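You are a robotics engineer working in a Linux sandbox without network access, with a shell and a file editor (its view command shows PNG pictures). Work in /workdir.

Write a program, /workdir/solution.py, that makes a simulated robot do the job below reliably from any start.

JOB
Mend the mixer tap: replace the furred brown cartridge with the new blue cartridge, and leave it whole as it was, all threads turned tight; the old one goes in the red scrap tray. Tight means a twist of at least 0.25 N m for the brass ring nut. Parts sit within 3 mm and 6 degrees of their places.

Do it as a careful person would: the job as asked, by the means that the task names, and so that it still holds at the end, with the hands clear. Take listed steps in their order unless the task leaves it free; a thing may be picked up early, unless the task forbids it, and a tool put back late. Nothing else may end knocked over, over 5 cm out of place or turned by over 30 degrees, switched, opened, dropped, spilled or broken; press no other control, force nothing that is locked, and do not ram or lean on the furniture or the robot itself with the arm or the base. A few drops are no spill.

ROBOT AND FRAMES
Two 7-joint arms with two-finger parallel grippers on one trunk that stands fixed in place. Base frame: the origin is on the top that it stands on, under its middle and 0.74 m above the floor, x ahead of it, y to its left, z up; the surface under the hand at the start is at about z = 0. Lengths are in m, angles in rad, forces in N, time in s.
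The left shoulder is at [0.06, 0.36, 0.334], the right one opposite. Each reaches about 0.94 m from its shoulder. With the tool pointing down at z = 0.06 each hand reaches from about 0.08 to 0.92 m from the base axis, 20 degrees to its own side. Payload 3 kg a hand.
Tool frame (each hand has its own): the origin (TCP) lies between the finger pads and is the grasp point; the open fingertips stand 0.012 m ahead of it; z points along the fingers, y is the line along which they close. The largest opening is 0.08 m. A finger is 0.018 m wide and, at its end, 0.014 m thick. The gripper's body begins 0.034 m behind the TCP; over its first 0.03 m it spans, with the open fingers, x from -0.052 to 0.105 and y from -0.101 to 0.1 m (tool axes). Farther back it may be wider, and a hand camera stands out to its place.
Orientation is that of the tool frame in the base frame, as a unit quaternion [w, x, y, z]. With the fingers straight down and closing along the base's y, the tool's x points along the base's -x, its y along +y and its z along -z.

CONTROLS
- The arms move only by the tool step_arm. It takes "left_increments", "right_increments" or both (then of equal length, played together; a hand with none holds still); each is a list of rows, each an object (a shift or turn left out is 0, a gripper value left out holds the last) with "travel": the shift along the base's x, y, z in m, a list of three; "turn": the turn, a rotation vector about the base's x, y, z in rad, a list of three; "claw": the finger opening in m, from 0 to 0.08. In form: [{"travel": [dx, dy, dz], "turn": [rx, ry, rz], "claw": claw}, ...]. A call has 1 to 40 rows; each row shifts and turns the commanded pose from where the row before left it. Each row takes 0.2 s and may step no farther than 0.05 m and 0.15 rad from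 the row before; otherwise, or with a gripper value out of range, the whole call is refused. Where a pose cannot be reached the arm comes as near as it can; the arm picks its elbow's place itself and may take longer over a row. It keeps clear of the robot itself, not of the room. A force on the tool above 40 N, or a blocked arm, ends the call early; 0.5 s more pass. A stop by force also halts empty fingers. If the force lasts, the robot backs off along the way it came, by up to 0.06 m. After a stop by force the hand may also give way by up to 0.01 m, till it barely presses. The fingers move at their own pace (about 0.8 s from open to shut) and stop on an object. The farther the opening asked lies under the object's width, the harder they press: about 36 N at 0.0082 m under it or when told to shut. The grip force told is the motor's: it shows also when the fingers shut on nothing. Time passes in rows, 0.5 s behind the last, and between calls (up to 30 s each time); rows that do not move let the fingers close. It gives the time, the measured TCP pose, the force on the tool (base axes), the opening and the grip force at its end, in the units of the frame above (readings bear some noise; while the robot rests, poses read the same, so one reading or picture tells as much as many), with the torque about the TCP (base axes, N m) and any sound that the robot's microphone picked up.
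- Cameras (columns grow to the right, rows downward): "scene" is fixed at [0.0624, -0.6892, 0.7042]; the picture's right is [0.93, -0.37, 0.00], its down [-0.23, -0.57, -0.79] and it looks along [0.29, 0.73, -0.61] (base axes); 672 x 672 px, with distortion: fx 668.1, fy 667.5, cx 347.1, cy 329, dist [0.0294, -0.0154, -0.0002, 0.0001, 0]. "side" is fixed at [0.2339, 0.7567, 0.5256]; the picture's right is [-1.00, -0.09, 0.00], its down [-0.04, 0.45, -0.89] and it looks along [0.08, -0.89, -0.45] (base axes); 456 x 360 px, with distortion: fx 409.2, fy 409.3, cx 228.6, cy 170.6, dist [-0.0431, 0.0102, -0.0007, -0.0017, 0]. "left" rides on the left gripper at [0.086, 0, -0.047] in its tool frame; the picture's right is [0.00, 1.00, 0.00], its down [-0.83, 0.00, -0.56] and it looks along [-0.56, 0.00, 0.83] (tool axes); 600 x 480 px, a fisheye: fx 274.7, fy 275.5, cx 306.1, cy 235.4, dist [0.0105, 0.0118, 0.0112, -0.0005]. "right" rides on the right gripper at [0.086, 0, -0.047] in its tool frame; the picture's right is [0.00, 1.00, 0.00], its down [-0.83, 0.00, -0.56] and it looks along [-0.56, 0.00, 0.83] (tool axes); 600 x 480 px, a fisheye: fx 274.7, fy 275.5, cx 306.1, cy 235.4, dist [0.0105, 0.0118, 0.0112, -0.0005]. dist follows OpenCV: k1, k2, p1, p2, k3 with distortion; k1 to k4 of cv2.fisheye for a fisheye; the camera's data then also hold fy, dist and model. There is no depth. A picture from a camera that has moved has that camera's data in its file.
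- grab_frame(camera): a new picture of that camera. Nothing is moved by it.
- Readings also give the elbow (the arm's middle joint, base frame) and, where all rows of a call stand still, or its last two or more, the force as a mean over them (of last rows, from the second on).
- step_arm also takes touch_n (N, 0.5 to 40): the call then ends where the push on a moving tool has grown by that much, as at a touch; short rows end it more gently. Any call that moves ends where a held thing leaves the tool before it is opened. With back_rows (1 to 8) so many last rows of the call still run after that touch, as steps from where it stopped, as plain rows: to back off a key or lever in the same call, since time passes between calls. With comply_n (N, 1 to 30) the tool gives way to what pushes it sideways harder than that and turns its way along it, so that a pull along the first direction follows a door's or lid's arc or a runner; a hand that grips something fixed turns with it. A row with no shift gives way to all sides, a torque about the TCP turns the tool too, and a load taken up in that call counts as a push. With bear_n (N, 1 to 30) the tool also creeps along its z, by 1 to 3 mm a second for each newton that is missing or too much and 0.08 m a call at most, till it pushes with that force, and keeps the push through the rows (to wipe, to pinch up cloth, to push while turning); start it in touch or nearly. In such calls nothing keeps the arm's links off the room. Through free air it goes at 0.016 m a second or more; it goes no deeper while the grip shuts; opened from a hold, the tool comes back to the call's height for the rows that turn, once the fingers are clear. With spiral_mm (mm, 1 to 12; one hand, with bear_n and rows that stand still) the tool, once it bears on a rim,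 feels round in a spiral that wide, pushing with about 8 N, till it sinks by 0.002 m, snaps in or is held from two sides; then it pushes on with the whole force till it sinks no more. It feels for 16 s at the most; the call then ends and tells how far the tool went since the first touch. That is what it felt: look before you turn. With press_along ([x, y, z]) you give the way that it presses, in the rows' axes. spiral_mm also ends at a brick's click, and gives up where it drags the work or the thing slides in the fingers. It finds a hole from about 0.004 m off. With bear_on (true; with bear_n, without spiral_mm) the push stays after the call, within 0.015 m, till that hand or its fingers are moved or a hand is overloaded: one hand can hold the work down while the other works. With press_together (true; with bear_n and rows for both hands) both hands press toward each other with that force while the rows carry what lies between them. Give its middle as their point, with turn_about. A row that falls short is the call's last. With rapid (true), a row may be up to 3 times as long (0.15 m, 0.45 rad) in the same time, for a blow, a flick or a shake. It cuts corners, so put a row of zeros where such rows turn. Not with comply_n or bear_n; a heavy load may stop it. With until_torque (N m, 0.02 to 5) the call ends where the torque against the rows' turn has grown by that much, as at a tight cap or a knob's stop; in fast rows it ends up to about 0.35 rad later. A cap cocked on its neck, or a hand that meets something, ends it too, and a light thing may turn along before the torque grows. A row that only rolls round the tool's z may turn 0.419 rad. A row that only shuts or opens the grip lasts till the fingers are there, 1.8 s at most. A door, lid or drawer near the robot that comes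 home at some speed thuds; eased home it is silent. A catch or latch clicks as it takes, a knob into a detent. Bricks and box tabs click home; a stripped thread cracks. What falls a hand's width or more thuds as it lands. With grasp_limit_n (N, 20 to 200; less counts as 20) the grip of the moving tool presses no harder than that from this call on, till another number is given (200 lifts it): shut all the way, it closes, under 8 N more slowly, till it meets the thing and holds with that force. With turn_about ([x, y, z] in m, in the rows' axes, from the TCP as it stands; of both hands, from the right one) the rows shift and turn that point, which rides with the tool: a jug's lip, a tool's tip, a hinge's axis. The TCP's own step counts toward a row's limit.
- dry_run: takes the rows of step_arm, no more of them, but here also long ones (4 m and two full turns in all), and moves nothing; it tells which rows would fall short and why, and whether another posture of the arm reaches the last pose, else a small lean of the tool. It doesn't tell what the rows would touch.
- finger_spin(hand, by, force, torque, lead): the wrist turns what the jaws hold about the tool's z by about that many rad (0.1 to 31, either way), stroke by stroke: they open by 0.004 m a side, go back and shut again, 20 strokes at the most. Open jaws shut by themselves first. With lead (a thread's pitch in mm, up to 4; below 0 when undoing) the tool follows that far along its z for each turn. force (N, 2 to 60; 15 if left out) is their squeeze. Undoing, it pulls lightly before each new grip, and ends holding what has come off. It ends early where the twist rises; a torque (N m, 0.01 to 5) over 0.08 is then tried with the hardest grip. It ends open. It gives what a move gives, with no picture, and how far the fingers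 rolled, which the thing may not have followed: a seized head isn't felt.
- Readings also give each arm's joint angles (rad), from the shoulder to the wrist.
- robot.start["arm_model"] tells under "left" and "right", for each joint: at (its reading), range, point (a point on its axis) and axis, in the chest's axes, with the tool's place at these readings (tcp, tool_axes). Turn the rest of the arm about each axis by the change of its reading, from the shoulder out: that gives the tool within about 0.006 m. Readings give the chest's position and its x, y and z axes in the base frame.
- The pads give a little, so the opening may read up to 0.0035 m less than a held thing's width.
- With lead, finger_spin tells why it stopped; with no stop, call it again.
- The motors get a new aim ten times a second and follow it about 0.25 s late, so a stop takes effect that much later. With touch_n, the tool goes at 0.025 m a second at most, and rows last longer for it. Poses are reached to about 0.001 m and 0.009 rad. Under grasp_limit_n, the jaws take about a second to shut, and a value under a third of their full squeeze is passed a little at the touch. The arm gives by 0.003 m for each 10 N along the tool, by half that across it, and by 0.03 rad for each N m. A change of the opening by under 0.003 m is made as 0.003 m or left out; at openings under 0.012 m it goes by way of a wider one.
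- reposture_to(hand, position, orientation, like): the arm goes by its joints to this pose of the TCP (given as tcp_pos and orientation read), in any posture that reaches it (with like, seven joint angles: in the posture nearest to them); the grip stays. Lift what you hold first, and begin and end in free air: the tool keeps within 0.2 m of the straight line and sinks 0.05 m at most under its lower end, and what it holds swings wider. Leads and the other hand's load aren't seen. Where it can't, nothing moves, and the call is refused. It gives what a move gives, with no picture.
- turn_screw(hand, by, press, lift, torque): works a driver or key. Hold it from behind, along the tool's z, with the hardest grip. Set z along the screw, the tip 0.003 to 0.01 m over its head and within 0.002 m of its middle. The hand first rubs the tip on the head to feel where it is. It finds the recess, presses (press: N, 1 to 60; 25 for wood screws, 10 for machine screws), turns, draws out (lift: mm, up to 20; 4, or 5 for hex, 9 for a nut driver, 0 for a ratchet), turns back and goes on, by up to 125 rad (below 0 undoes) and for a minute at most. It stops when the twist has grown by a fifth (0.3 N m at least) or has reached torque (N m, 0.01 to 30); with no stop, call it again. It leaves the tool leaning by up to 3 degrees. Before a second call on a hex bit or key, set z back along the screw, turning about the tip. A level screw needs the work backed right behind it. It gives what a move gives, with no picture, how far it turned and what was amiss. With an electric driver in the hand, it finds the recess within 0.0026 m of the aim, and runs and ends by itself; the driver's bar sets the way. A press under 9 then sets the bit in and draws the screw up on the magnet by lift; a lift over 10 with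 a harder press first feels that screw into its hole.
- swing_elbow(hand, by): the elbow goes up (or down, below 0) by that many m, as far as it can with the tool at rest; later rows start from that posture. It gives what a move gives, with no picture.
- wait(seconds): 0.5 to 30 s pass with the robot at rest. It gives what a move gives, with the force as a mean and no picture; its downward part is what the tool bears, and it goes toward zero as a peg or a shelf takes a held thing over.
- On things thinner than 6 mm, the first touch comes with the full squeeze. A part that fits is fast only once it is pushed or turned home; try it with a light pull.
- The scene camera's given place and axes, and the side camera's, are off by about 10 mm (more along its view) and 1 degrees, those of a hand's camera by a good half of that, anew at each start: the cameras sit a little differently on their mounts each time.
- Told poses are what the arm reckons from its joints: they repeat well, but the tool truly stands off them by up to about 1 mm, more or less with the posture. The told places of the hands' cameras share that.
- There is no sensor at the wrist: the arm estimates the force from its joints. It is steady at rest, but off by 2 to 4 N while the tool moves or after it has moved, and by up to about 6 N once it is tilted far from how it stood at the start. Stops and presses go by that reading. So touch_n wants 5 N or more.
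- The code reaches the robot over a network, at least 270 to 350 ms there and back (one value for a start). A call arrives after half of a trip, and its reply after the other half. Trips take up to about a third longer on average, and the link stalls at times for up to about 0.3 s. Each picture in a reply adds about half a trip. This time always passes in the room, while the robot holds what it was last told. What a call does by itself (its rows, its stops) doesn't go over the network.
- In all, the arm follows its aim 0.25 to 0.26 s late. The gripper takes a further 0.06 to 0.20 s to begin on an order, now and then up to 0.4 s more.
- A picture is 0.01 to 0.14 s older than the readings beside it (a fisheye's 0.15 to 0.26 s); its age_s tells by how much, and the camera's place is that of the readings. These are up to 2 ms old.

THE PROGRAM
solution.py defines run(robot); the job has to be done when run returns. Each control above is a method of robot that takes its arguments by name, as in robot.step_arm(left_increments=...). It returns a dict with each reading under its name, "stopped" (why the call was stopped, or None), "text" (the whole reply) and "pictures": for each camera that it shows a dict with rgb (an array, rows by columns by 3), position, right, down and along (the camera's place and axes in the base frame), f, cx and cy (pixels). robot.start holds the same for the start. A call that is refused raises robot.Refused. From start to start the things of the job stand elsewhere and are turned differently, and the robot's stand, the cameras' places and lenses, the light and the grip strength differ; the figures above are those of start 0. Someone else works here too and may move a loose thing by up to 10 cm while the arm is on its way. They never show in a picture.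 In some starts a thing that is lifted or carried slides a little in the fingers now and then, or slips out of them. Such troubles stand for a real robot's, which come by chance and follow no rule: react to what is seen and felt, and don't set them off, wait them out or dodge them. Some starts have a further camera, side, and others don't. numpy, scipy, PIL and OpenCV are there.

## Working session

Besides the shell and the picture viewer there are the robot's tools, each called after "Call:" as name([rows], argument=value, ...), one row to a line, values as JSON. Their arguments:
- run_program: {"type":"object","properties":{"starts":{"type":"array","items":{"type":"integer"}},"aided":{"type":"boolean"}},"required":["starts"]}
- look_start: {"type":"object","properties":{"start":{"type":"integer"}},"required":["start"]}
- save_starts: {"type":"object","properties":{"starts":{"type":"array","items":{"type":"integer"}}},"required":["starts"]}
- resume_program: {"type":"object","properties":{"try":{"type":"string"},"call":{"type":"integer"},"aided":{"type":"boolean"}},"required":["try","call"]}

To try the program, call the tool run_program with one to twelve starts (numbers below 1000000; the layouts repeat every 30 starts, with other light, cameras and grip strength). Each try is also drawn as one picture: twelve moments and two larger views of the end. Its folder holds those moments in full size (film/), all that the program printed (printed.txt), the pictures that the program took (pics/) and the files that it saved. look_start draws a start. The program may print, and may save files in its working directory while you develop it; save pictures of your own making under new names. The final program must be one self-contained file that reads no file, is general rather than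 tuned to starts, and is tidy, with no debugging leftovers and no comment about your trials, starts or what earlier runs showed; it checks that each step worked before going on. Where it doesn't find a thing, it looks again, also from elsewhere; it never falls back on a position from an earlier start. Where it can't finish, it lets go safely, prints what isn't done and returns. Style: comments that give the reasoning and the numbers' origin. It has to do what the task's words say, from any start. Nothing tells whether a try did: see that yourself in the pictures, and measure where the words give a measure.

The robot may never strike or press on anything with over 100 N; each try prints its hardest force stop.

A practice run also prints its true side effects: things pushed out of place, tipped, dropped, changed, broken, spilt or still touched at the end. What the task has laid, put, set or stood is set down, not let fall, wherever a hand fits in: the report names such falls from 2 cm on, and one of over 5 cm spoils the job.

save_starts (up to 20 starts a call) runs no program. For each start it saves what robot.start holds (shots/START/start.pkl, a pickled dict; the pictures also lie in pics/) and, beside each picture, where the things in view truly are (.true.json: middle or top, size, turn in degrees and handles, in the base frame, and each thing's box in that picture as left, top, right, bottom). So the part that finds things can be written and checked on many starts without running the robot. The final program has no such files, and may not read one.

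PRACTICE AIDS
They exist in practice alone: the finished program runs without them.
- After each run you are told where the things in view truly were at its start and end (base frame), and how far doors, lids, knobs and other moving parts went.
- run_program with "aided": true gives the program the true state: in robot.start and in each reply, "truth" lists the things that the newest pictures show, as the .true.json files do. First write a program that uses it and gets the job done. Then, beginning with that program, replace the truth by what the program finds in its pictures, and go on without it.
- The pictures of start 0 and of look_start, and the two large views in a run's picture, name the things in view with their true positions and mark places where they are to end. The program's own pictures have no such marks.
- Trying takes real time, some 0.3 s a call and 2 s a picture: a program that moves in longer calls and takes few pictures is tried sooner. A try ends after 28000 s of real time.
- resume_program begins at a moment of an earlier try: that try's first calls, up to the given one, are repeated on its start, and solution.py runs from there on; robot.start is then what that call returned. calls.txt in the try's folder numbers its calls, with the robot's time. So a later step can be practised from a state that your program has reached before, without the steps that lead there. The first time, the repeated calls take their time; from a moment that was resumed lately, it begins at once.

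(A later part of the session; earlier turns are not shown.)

```bash
cd /workdir/dev; cat src/p3_view.py src/p4_survey.py
```

```text
# --------------------------------------------------------------------------------------------
# Pictures of a hand's camera
# --------------------------------------------------------------------------------------------

# The camera's nominal pose in the tool frame, as the robot's description gives it.
CAMERA = np.array([[0, -0.8265, -0.5630, 0.0858],
                   [1, 0, 0, 0],
                   [0, -0.5630, 0.8265, -0.0473],
                   [0, 0, 0, 1]])
# Brightness and two colour differences; colour counts double, as shadows hardly change it.
OPPONENT = np.array([[0.58, 0.58, 0.58], [1.41, 0, -1.41], [-0.82, 1.63, -0.82]], np.float32)


def blur(image, sigma):
    return cv2.GaussianBlur(image, (0, 0), sigma)


def sample(image, pixels):
    """The image's values at an array of (column, row); zero outside it."""
    pixels = pixels.astype(np.float32)
    flat = pixels.reshape(-1, pixels.shape[-2], 2)
    values = cv2.remap(image, flat[..., 0], flat[..., 1], cv2.INTER_LINEAR)
    return values.reshape(pixels.shape[:-1] + image.shape[2:])


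class View:
    """One picture with its camera's pose. mount is the arm's own, shared correction of CAMERA."""

    def __init__(self, picture, tcp, opening, mount):
        self.rgb = picture['rgb'].astype(np.float32)
        self.focal = np.array([picture['f'], picture['fy']])
        self.centre = np.array([picture['cx'], picture['cy']])
        self.dist = np.array(picture['dist'], float)
        self.mount = mount
        axes = np.column_stack([picture['right'], picture['down'], picture['along']])
        self.tool = frame(tcp, Rotation.from_matrix(axes @ CAMERA[:3, :3].T).as_rotvec())
        self.clear = self.clear_of_hand(opening)
        # Contrast relative to the brightness around, so that edges in shadow count alike.
        self.contrast = blur(self.rgb, 0.7) @ OPPONENT.T / (blur(self.rgb.mean(2), 10) + 25)[..., None]
        self.ridges = self.edge_field()

    def camera(self, mount=None):
        mount = self.mount if mount is None else mount
        return self.tool @ CAMERA @ frame(mount[:3], mount[3:])

    def eye(self):
        return self.camera()[:3, 3]

    def bend(self, angle):
        square, k = angle * angle, self.dist
        return 1 + square * (k[0] + square * (k[1] + square * (k[2] + square * k[3])))

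    def pixels(self, points):
        seen = carry(inverse(self.camera()), points)
        off_axis = np.hypot(seen[..., 0], seen[..., 1]) + 1e-12
        angle = np.minimum(np.arctan2(off_axis, seen[..., 2]), 1.6)
        return seen[..., :2] * (angle * self.bend(angle) / off_axis)[..., None] * self.focal + self.centre

    def rays(self, pixels):
        """Unit rays in the camera's frame."""
        flat = (pixels - self.centre) / self.focal
        bent = np.hypot(flat[..., 0], flat[..., 1])[..., None] + 1e-12
        angle = bent
        for _ in range(10):
            angle = bent / self.bend(angle)
        return np.concatenate([np.sin(angle) * flat / bent, np.cos(angle)], -1)

    def meet(self, rays, z, mount=None):
        """Where camera rays meet the level plane at height z."""
        camera = self.camera(mount)
        rays = rays @ camera[:3, :3].T
        return camera[:3, 3] + rays * (z - camera[2, 3]) / rays[..., 2:]

    def clear_of_hand(self, opening):
        """1 where the picture shows the room: inside the lens's circle, off the palm and fingers."""
        rows, columns = self.rgb.shape[:2]
        rays = self.rays(grid(np.arange(columns * 1.0), np.arange(rows * 1.0), 0)[..., :2])
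        in_tool = rays @ CAMERA[:3, :3].T
        # The lens shows 63 degrees round its axis; the palm begins 73 degrees from the fingers' way.
        clear = (rays[..., 2] > np.cos(63 * DEG)) & (-in_tool[..., 0] < np.tan(73 * DEG) * in_tool[..., 2])
        clear = clear.astype(np.float32)
        for side in (-1, 1):
            for y0, y1, z0, z1 in ((2, 18, -12, 15), (8, 26, -22, 0), (14, 34, -34, -14)):  # tip to root
                corners = np.array([(x, side * (opening / 2 / MM + y), z)
                                    for x in (-12, 12) for y in (y0, y1) for z in (z0, z1)]) * MM
                outline = cv2.convexHull(self.pixels(carry(self.tool, corners)).astype(np.int32))
                cv2.fillConvexPoly(clear, outline, 0)
        return clear

    def edge_field(self):
        """Per pixel (cos, sin) of twice the edge normal's angle, as long as the edge is distinct."""
        dx = cv2.Sobel(self.contrast, -1, 1, 0, scale=0.125)
        dy = cv2.Sobel(self.contrast, -1, 0, 1, scale=0.125)
        field = np.dstack([(dx * dx - dy * dy).sum(2), (2 * dx * dy).sum(2)])
        field /= ((dx * dx + dy * dy).sum(2) + 0.04 ** 2)[..., None]
        # Taking off the wider mean removes the wood's grain and soft shadows, and keeps thin edges.
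        return (blur(field, 0.8) - 0.7 * blur(field, 5)) * self.clear[..., None]

    def outline(self, shape, pose, behind=()):
        """The shape's visible edges: points in the base frame, their pixels and pixel normals.

        behind lists (shape, pose) of things that may stand in the way.
        """
        eye = self.eye()
        points, ways = shape.edges(carry(inverse(pose), eye))
        points, ways = carry(pose, points), ways @ pose[:3, :3].T
        for other, where in behind:
            back = inverse(where)
            shown = ~other.hides(carry(back, points), carry(back, eye))
            points, ways = points[shown], ways[shown]
        pixels = self.pixels(points)
        tangents = self.pixels(points + 0.1 * MM * ways) - pixels
        normals = tangents[:, ::-1] * (1, -1) / (np.linalg.norm(tangents, axis=1, keepdims=True) + 1e-12)
        return points, pixels, normals

    def agreement(self, pixels, normals):
        """How well the picture's edges run as the normals say, point by point (1 at best)."""
        twice = np.stack([normals[:, 0] ** 2 - normals[:, 1] ** 2, 2 * normals[:, 0] * normals[:, 1]], -1)
        return (sample(self.ridges, pixels) * twice).sum(-1)


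def refine(views, shape, pose, freedom, axes=None, reach=5.0, behind=(), channels=None):
    """Moves a pose till the shape's edges lie on those of the pictures.

    freedom: how far it may be off, as three shifts and three turns in the axes given (the base's
    if none), about its own origin. reach: how far to look for edges, in pixels.
    Returns the pose and the mean agreement of its edges.
    """
    axes = np.eye(3) if axes is None else axes
    freedom = np.array(freedom, float)
    moved = np.zeros(6)
    for width in (reach, reach / 2, 1.5, 1.5):
        offsets = np.arange(-2 * width, 2 * width + 0.1, 0.5)
        slopes, strengths = [], []
        for view in views:
            points, pixels, normals = view.outline(shape, pose, behind)
            shown = sample(view.clear, pixels) > 0.99 if len(points) else []
            if not np.any(shown):
                continue
            points, pixels, normals = points[shown], pixels[shown], normals[shown]
            motions = list(axes.T) + [np.cross(axis, points - pose[:3, 3]) for axis in axes.T]
            slopes.append(np.column_stack([((view.pixels(points + 1e-5 * motion) - pixels) * normals).sum(1)
                                           for motion in motions]) * freedom / 1e-5)
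            across = pixels[:, None] + offsets[:, None] * normals[:, None]
            image = view.contrast if channels is None else channels(view)
            # The step across the edge, averaged along it: texture cancels, a true edge doesn't.
            step = sum(sign * sample(image, across + (0.5 * sign * normals + k * normals[:, ::-1] * (1, -1))[:, None])
                       for sign in (-1, 1) for k in (-2, -1, 0, 1, 2)) / 5
            step = (step.reshape(len(points), len(offsets), -1) ** 2).sum(2)
            strengths.append((step / (step.max(1, keepdims=True) + 0.03 ** 2)) ** 2)
        if not slopes:
            return pose, 0.0
        slopes, strengths = np.vstack(slopes), np.vstack(strengths)
        change = np.zeros(6)
        for spread in np.geomspace(width, max(width / 2, 0.9), 8):
            pull = strengths * np.exp(-0.5 * ((offsets - (slopes @ change)[:, None]) / spread) ** 2)
            total = pull.sum(1) + 1e-9
            trust = total / (total + 1.0) / spread ** 2
            change = np.linalg.solve((slopes.T * trust) @ slopes + np.eye(6),
                                     (slopes.T * trust) @ (pull @ offsets / total) - moved)
        moved += change
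        change *= freedom
        place = pose[:3, 3] + axes @ change[:3]
        pose = frame(turn=axes @ change[3:]) @ pose
        pose[:3, 3] = place
    return pose, rate(views, shape, pose, behind)


def rate(views, shape, pose, behind=()):
    """Mean agreement of the shape's edges at this pose; hidden ones count as half a miss."""
    total, count = 0.0, 1e-9
    for view in views:
        _, pixels, normals = view.outline(shape, pose, behind)
        if len(pixels):
            total += view.agreement(pixels, normals).sum()
            count += 0.5 * sample(view.clear, pixels).sum()
        count += 0.5 * len(view.outline(shape, pose)[0])
    return total / count


def scan(view, shape, pose, shifts, behind=()):
    """The agreement with the picture for the pose moved by each of these small shifts."""
    points, pixels, normals = view.outline(shape, pose, behind)
    if len(points) < 30:
        return np.zeros(len(shifts))
    slopes = np.stack([view.pixels(points + MM * axis) - pixels for axis in np.eye(3)]) / MM
    moved = pixels + (shifts @ slopes.reshape(3, -1)).reshape(len(shifts), -1, 2)
    return view.agreement(moved, normals).sum(1) / (len(points) + 30)


# --------------------------------------------------------------------------------------------
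# The tap, known by its granite slab; the slab also serves to correct the camera's mount
# --------------------------------------------------------------------------------------------

SPECKLE_CELL = 0.5 * MM
SPECKLE_PLANE = grid(np.arange(-0.10, 0.185, SPECKLE_CELL), np.arange(-0.115, 0.115, SPECKLE_CELL), SLAB_TOP)


def tints(rgb):
    """Red over green and green over blue, as logarithms: they don't depend on the brightness."""
    logs = np.log(rgb + 4)
    return logs[..., :2] - logs[..., 1:]


def spot_tap(view):
    """Poses that the tap may have, to about 1 cm: its slab is a speckled, grey rectangle."""
    cell = 3 * MM
    plane = grid(np.arange(-0.05, 0.75, cell), np.arange(-0.5, 0.5, cell), SLAB_TOP)
    pixels = view.pixels(plane)
    # Speckles change in every direction at once; wood grain and print change mainly in one.
    speckle = np.sqrt(np.maximum(cv2.cornerMinEigenVal(view.contrast[..., 0], 3, ksize=3), 0))
    speckle = blur(sample(speckle * view.clear, pixels), 1.5)
    speckle = np.minimum(speckle / (np.percentile(speckle, 97) + 1e-6), 1)
    brown = sample(tints(blur(view.rgb, 1)).sum(2), pixels)
    grey, wood = np.median(brown[speckle > 0.99]), np.percentile(brown[sample(view.clear, pixels) > 0], 75)
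    stone = speckle * np.clip(2 - 3 * (brown - grey) / max(wood - grey, 0.2), 0, 1)
    x0, x1, half = SLAB.boxes[0, :3]
    window = grid(np.arange(-50, 51) * cell, np.arange(-50, 51) * cell, 0)
    found = []
    for yaw in np.arange(0, 180, 3) * DEG:
        beyond = (abs(carry(upright(0, 0, 0, -yaw), window)[..., :2]) - ((x1 - x0) / 2, half)).max(-1)
        inner, rim = beyond < 0, (beyond >= 0) & (beyond < 0.015)
        match = cv2.filter2D(stone.astype(np.float32), -1, (inner / inner.sum() - rim / rim.sum()).astype(np.float32))
        _, score, _, (column, row) = cv2.minMaxLoc(match)
        found.append((score, upright(*plane[row, column, :2], 0, yaw)))
    peaks = [found[i] for i in range(len(found)) if found[i - 1][0] <= found[i][0] >= found[(i + 1) % len(found)][0]]
    return [middle @ upright(0, 0, 0, flip) @ frame((-(x0 + x1) / 2, 0, 0))
            for score, middle in sorted(peaks, key=lambda peak: -peak[0])[:3] if score > 0.2 for flip in (0, np.pi)]


def fit_slab(views, tap, reach=5.0):
    """Lays the slab's outline on the step from grey stone to brown wood. Returns pose and agreement."""
    stone = carry(tap, grid(np.linspace(-0.04, 0.13, 40), np.array([-0.06, -0.05, 0.05, 0.06]), SLAB_TOP))

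    def brownness(view):
        red, _, blue = blur(view.rgb, 0.8).transpose(2, 0, 1)
        cast = np.exp(np.median(tints(sample(view.rgb, view.pixels(stone))).sum(-1)))
        return 2 * (red - cast * blue) / (blur(view.rgb.mean(2), 10) + 25)

    return refine(views, SLAB, tap, (0.02, 0.02, 0, 0, 0, 0.1), reach=reach, behind=[(WHOLE_TAP, tap)], channels=brownness)


def speckle_map(view, tap):
    """The slab's pattern as seen from straight above, freed of shading."""
    image = sample(view.rgb.mean(2), view.pixels(carry(tap, SPECKLE_PLANE)))
    image = blur(image, 1) - blur(image, 8)
    return image / np.sqrt(blur(image * image, 12) + 4)


def match_speckles(one, other, reach):
    """Pairs of points (tap frame) where two speckle maps show the same, at most reach cells apart."""
    def summit(before, at, after):
        return 0.5 * (before - after) / min(before - 2 * at + after, -1e-9)

    half, pairs = 16, []
    rim = half + reach
    for row in range(86, one.shape[0] - 85, 24):
        for column in range(86, one.shape[1] - 85, 24):
            patch = one[row - half:row + half + 1, column - half:column + half + 1]
            match = cv2.matchTemplate(other[row - rim:row + rim + 1, column - rim:column + rim + 1], patch,
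                                      cv2.TM_CCOEFF_NORMED)
            _, best, _, (a, b) = cv2.minMaxLoc(match)
            if best > 0.7 and patch.std() > 0.3 and 0 < min(a, b) and max(a, b) < 2 * reach:
                shift = (a + summit(*match[b, a - 1:a + 2]) - reach, b + summit(*match[b - 1:b + 2, a]) - reach, 0)
                pairs.append((SPECKLE_PLANE[row, column], SPECKLE_PLANE[row, column] + np.array(shift) * SPECKLE_CELL))
    return np.reshape(pairs, (-1, 2, 3)).swapaxes(0, 1)


def calibrate(views, tap):
    """Corrects the camera's mount, which is told only to about 6 mm and 0.6 degrees.

    The speckles lie in one level plane, so with the right mount they fall on the same spots in
    every view. Returns the median distance that is left between them.
    """
    for reach in (50, 10, 4):  # the first pass has to span the errors of two views
        maps = [speckle_map(view, tap) for view in views]
        pairs = []
        for i, j in zip(*np.triu_indices(len(views), 1)):
            spots = match_speckles(maps[i], maps[j], reach)
            if spots.shape[1] > 5:
                pairs.append([(view, view.rays(view.pixels(carry(tap, points))))
                              for view, points in zip((views[i], views[j]), spots)])
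        if len(pairs) < len(views):
            return np.inf

        def gaps(mount):
            return np.concatenate([(a.meet(rays_a, SLAB_TOP, mount) - b.meet(rays_b, SLAB_TOP, mount))[:, :2].ravel()
                                   for (a, rays_a), (b, rays_b) in pairs]) / MM

        result = least_squares(gaps, views[0].mount, loss='cauchy', f_scale=0.3 if reach < 50 else 1.0, x_scale=0.005)
        views[0].mount[:] = result.x
    return float(np.median(abs(result.fun))) * MM


def track_tap(view, tap, pattern):
    """The tap's pose in this view from its remembered pattern; None unless it is within 2 cm."""
    for reach in (50, 6):
        known, seen = match_speckles(pattern, speckle_map(view, tap), reach)
        if len(known) < 12:
            return None
        result = least_squares(lambda p: (carry(upright(p[0], p[1], 0, p[2]), known) - seen)[:, :2].ravel() / MM,
                               [*np.median(seen - known, 0)[:2], 0.0], loss='cauchy', f_scale=0.5, x_scale=0.01)
        tap = tap @ upright(*result.x[:2], 0, result.x[2])
    return tap if (abs(result.fun.reshape(-1, 2)).max(1) < 0.7).sum() >= 12 else None


# --------------------------------------------------------------------------------------------
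# The table top
# --------------------------------------------------------------------------------------------

class Table:
    """A map of the bare wood, and of what stands tall: the leaflet, the wall, all that wasn't seen."""

    CELL = 5 * MM
    PLANE = grid(np.arange(-0.05, 0.9, CELL), np.arange(-0.85, 0.75, CELL), 0.0)

    def __init__(self, views, tap):
        seen = [sample(tints(blur(view.rgb, 1)), view.pixels(self.PLANE)) for view in views]
        shown = [sample(view.clear, view.pixels(self.PLANE)) > 0.99 for view in views]
        in_tap = carry(inverse(tap), self.PLANE) + 0.01 * UP
        near = np.hypot(in_tap[..., 0], in_tap[..., 1]) < 0.35
        # The colours of stone and wood in this light; wood is the browner half of all round the tap.
        self.grey = np.median(np.vstack([t[s & SLAB.contains(in_tap)] for t, s in zip(seen, shown)]), 0)
        around = np.vstack([t[s & near] for t, s in zip(seen, shown)])
        self.wood = np.median(around[around.sum(1) > np.median(around.sum(1))], 0)
        # What one view loses behind a thing or in a glare, another shows.
        bare = np.any([self.is_wood(t) & s for t, s in zip(seen, shown)], 0).astype(np.uint8)
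        bare = cv2.morphologyEx(bare, cv2.MORPH_OPEN, np.ones((3, 3)))
        bare &= np.isin(*self.patches(bare, 0.02))
        self.bare = bare
        tall = ((bare == 0) & ~SLAB.contains(in_tap, 0.02)).astype(np.uint8)
        tall = cv2.morphologyEx(tall, cv2.MORPH_OPEN, np.ones((7, 7)))
        tall = np.isin(*self.patches(tall, 0.045)).astype(np.uint8)  # the trays are smaller than that
        for x, y, radius in ((0.04, 0.36, 0.11), (0.04, -0.36, 0.11), (0.02, 0.0, 0.05)):  # the robot's feet and mast
            tall[np.hypot(self.PLANE[..., 0] - x, self.PLANE[..., 1] - y) < radius] = 1
        self.room_map = (cv2.distanceTransform(1 - tall, cv2.DIST_L2, 5)
                         - cv2.distanceTransform(tall, cv2.DIST_L2, 5)) * self.CELL

    def patches(self, mask, area):
        """The mask's labelled patches, and the labels of those with at least that area."""
        _, labels, stats, _ = cv2.connectedComponentsWithStats(mask, connectivity=4)
        return labels, 1 + np.flatnonzero(stats[1:, cv2.CC_STAT_AREA] * self.CELL ** 2 > area)

    def is_wood(self, tint):
        return ((tint.sum(-1) > 0.55 * self.grey.sum() + 0.45 * self.wood.sum())
                & (abs((tint - self.wood) @ (1, -1)) < 0.25))

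    def read(self, layer, points):
        return sample(layer, (np.atleast_2d(points)[..., :2] - self.PLANE[0, 0, :2]) / self.CELL)

    def room(self, points):
        """Distance to the nearest tall thing or edge; below 0 inside one."""
        return self.read(self.room_map, points)

    def free(self, points):
        """Distance to the nearest spot that is not bare wood."""
        return self.read(cv2.distanceTransform(self.bare, cv2.DIST_L2, 5) * self.CELL, points)

    def red_tray(self, view):
        """The middle of the scrap tray (0.13 m square), or None unless nearly all of it shows."""
        plane = self.PLANE + 0.02 * UP  # its outline is mostly that of its rim
        pixels = view.pixels(plane)
        red = (sample(tints(blur(view.rgb, 1)), pixels) - self.wood) @ (1, -1) > 0.45
        red = (red & (sample(view.clear, pixels) > 0.99)).astype(np.uint8)
        labels, large = self.patches(red, 0.006)
        for label in large:
            cells = np.argwhere(labels == label)[:, ::-1].astype(np.float32)
            middle, sides, _ = cv2.minAreaRect(cells)
            if 0.115 < min(sides) * self.CELL and max(sides) * self.CELL < 0.16:
                return self.PLANE[0, 0] + np.array([*middle, 0]) * self.CELL
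        return None
```

```bash
cd /workdir/dev; cat src/p5_find.py src/p6_arm.py
```

```text
# --------------------------------------------------------------------------------------------
# Finding the parts
# --------------------------------------------------------------------------------------------

TILE = 0.06  # over this distance a part's outline only shifts in the picture


def best_guesses(view, part, trials, behind, count):
    """The best few of the trials, each a pose and the shifts to try on it."""
    found = []
    for pose, shifts in trials:
        scores = scan(view, part.shape, pose, shifts, behind)
        found.append((scores.max(), frame(shifts[scores.argmax()]) @ pose))
    return [pose for _, pose in sorted(found, key=lambda guess: -guess[0])[:count]]


def resting_trials(part, rest, around, reach, tap, allowed):
    """Every way to lie in this rest, on the table or the slab, where allowed(points) holds."""
    steps = np.arange(-TILE / 2, TILE / 2, 2 * MM)
    shifts = grid(steps, steps, 0).reshape(-1, 3)
    tiles = np.arange(-round(reach / TILE), round(reach / TILE) + 1) * TILE
    standing_round = abs(rest[2, 2]) > 0.99 and part is not LEVER
    yaws = [0.0] if standing_round else np.arange(0, 360, 5 if part is LEVER else 10) * DEG
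    for tile in grid(around[0] + tiles, around[1] + tiles, 0).reshape(-1, 3):
        on_slab = SLAB.contains(carry(inverse(tap), tile + shifts + 0.01 * UP))
        free = allowed(tile + shifts)
        for height, where in ((0.0, free & ~on_slab), (SLAB_TOP, free & on_slab)):
            for yaw in yaws if where.any() else ():
                pose = upright(0, 0, height, yaw) @ rest
                yield frame(tile - carry(pose, part.middle) * (1, 1, 0)) @ pose, shifts[where]


def blueness(view, points, grey):
    """Blue over red as a logarithm, against the grey stone's: about 1 on the new cartridge."""
    pixels = view.pixels(points)
    return (grey.sum() - sample(tints(blur(view.rgb, 0.7)).sum(2), pixels)) * sample(view.clear, pixels)


def blue_spots(view, grey):
    """Middles of the deep blue patches, largest first, if they were at the cartridge's height."""
    plane = grid(np.arange(0.05, 0.8, 2 * MM), np.arange(-0.7, 0.6, 2 * MM), 0.03)
    blue = (blueness(view, plane, grey) > 0.6).astype(np.uint8)
    _, _, stats, middles = cv2.connectedComponentsWithStats(cv2.dilate(blue, np.ones((5, 5))))
    areas = stats[:, cv2.CC_STAT_AREA] * (2 * MM) ** 2
    return [plane[0, 0] + 2 * MM * np.array([*middles[i], 0]) for i in np.argsort(-areas) if 7e-4 < areas[i] < 6e-3]


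# --------------------------------------------------------------------------------------------
# One arm
# --------------------------------------------------------------------------------------------

class Trouble(Exception):
    """A step didn't work; it may be tried again after a new look."""


class Dropped(Trouble):
    """The held part has left the fingers."""


FINGERS_DOWN = frame(turn=(np.pi, 0, 0))  # tool z down, tool x along the base's x


def tool_at(place, yaw, tilt=0.0):
    """A tool pose with its camera toward yaw; a tilt above 0 raises the camera's side."""
    return upright(*place, yaw) @ FINGERS_DOWN @ frame(turn=(0, tilt, 0))


def shifted(pose, shift):
    return frame(shift) @ pose


def lean_and_yaw(pose):
    """Splits a tool's orientation into a yaw with the fingers down and the lean after it."""
    axis = np.cross(-UP, pose[:3, 2])
    size = np.linalg.norm(axis)
    lean = axis / (size + 1e-12) * np.arctan2(size, -pose[2, 2])
    return lean, heading(Rotation.from_rotvec(-lean).apply(pose[:3, 0]))


class Arm:
    # The wrist's roll, counted from where the camera faces the shoulder. The last joint's range
    # is 164 degrees either way from 45; 30 are kept for what the elbow's own moves take of it.
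    ROLL_MIDDLE, ROLL_SPAN = 45 * DEG, 134 * DEG

    def __init__(self, robot, side):
        self.robot, self.side = robot, side
        self.outward = 1 if side == 'left' else -1
        self.shoulder = np.array([0.06, 0.36 * self.outward, 0.334])
        self.mount = np.zeros(6)
        self.holding = None  # the width of what the fingers hold
        self.sounds = ''
        self.note(robot.start)
        self.aim = self.pose  # the commanded pose, from which all rows count

    def note(self, reply):
        self.reply = reply
        w, *xyz = reply[self.side + '_orientation']
        self.pose = frame(reply[self.side + '_tcp_pos'], Rotation.from_quat([*xyz, w]).as_rotvec())
        self.place = self.pose[:3, 3]
        self.opening = reply[self.side + '_width']
        self.force = np.array(reply[self.side + '_force'])
        self.twist = reply[self.side + '_torque'][2]
        self.sounds += ' '.join(line for line in reply['text'].splitlines() if 'heard' in line)

    def look(self):
        picture = self.robot.grab_frame(camera=self.side)['pictures'][self.side]
        return View(picture, self.place, self.opening, self.mount)

    def middle_yaw(self, place):
        """The tool's yaw at this place with the last joint in the middle of its range."""
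        return heading(self.shoulder - place) - self.outward * self.ROLL_MIDDLE

    def roll(self, pose):
        return wrap(lean_and_yaw(pose)[1] - self.middle_yaw(pose[:3, 3]))

    def reaches(self, pose):
        """The wrist, 0.21 m behind the TCP, has to keep off the arm's own foot and within its length."""
        wrist = pose[:3, 3] - 0.21 * pose[:3, 2]
        return (0.285 < apart(wrist, self.shoulder) < 0.775 and apart(pose[:3, 3], self.shoulder) > 0.19
                and abs(self.roll(pose)) < self.ROLL_SPAN)

    def play(self, rows, **options):
        """Runs rows of step_arm. Returns whether a touch, a force or a twist ended them early."""
        for first in range(0, len(rows), 40):
            batch = rows[first:first + 40]
            self.note(self.robot.step_arm(**{self.side + '_increments': batch}, **options))
            short = 'out of reach' in self.reply['text']
            if self.reply['stopped'] or short or 'bear_n' in options:
                self.aim = self.pose  # the robot has taken a new aim about here
            else:
                for row in batch:
                    place = self.aim[:3, 3] + row.get('travel', 0)
                    self.aim = frame(turn=row.get('turn', (0, 0, 0))) @ self.aim
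                    self.aim[:3, 3] = place
            if self.holding is not None and self.opening < self.holding / 2:
                self.holding = None
                raise Dropped('the part slipped out of the fingers')
            if self.reply['stopped']:
                return True
            if short:
                raise Trouble('a pose was out of reach')
        return False

    def rows(self, goals, pace):
        """Rows from the aim through the goals; the wrist never rolls across its stops."""
        rows, now = [], self.aim
        for goal in goals:
            ends = [(pose[:3, 3], lean_and_yaw(pose)[0], self.roll(pose)) for pose in (now, goal)]
            shift, leaning, rolling = (b - a for a, b in zip(*ends))
            rolling += wrap(self.middle_yaw(ends[1][0]) - self.middle_yaw(ends[0][0]))
            yaw = lean_and_yaw(now)[1]
            count = int(max(np.linalg.norm(shift) / pace, (np.linalg.norm(leaning) + abs(rolling)) / 0.14)) + 1
            for share in np.arange(1, count + 1) / count:
                pose = frame(turn=ends[0][1] + share * leaning) @ tool_at((0, 0, 0), yaw + share * rolling)
                turn = Rotation.from_matrix(pose[:3, :3] @ now[:3, :3].T).as_rotvec()
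                rows.append({'travel': (shift / count).tolist(), 'turn': turn.tolist()})
                now = pose
            now = goal
        return rows

    def move(self, *goals, opening=None):
        """Through free air, by way of all the goals: 0.2 m/s empty and 0.125 m/s with a part."""
        rows = self.rows(goals, 0.04 if self.holding is None else 0.025)
        if opening is not None:
            rows[0]['claw'] = opening
        if self.play(rows):
            raise Trouble('the hand met something on its way')
        # Readings scatter by 0.4 mm round the true aim, so they correct the reckoned one by a share.
        off = inverse(self.aim) @ self.pose
        self.aim = self.aim @ frame(0.35 * off[:3, 3], 0.35 * Rotation.from_matrix(off[:3, :3]).as_rotvec())

    def settle(self, goal):
        """Moves there, and again while more than the arm's usual scatter is left."""
        for _ in range(4):
            self.move(goal)
            off = inverse(goal) @ self.pose
            if np.linalg.norm(off[:3, 3]) < 0.7 * MM and Rotation.from_matrix(off[:3, :3]).magnitude() < 0.01:
                return

    def feel(self, shift, push=8.0, pace=4 * MM):
        """Moves slowly by the shift, or till something resists. Returns whether something did.

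        The force is told 2 to 4 N off in motion, so a stop counts only if it comes twice at one spot.
        """
        goal, way = self.aim[:3, 3] + shift, np.array(shift) / np.linalg.norm(shift)
        for attempt in range(8):
            before, aim = self.place, self.aim
            rest = (goal - aim[:3, 3]) @ way
            count = int(abs(rest) / pace) + 1
            if not self.play([{'travel': (way * rest / count).tolist()}] * count, touch_n=push):
                return False
            self.aim = shifted(aim, way * ((self.place - aim[:3, 3]) @ way))  # it stays on the rows' line
            if attempt and (self.place - before) @ way < 1 * MM:
                break
        return True

    def press(self, force, **options):
        """Pushes straight down with that force for a second and a half."""
        self.play([{}] * 7, bear_n=force, press_along=[0, 0, -1], **options)

    def spin(self, angle, **options):
        """Rolls the wrist by that angle, anticlockwise as seen from above."""
        count = int(abs(angle) / 0.35) + 1
        return self.play([{'turn': (-self.aim[:3, 2] * angle / count).tolist()}] * count, **options)

    def grip(self, width):
        """Shuts the fingers on something of that width; the pads give by up to 3.5 mm."""
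        self.play([{'claw': 0.0}, {}, {}])
        if not -4 * MM < self.opening - width < 3 * MM:
            raise Trouble(f'the fingers shut to {self.opening / MM:.0f} mm, not to {width / MM:.0f} mm')
        self.holding = width

    def open(self, opening):
        self.holding = None
        self.play([{'claw': min(opening, 0.08)}, {}])
```

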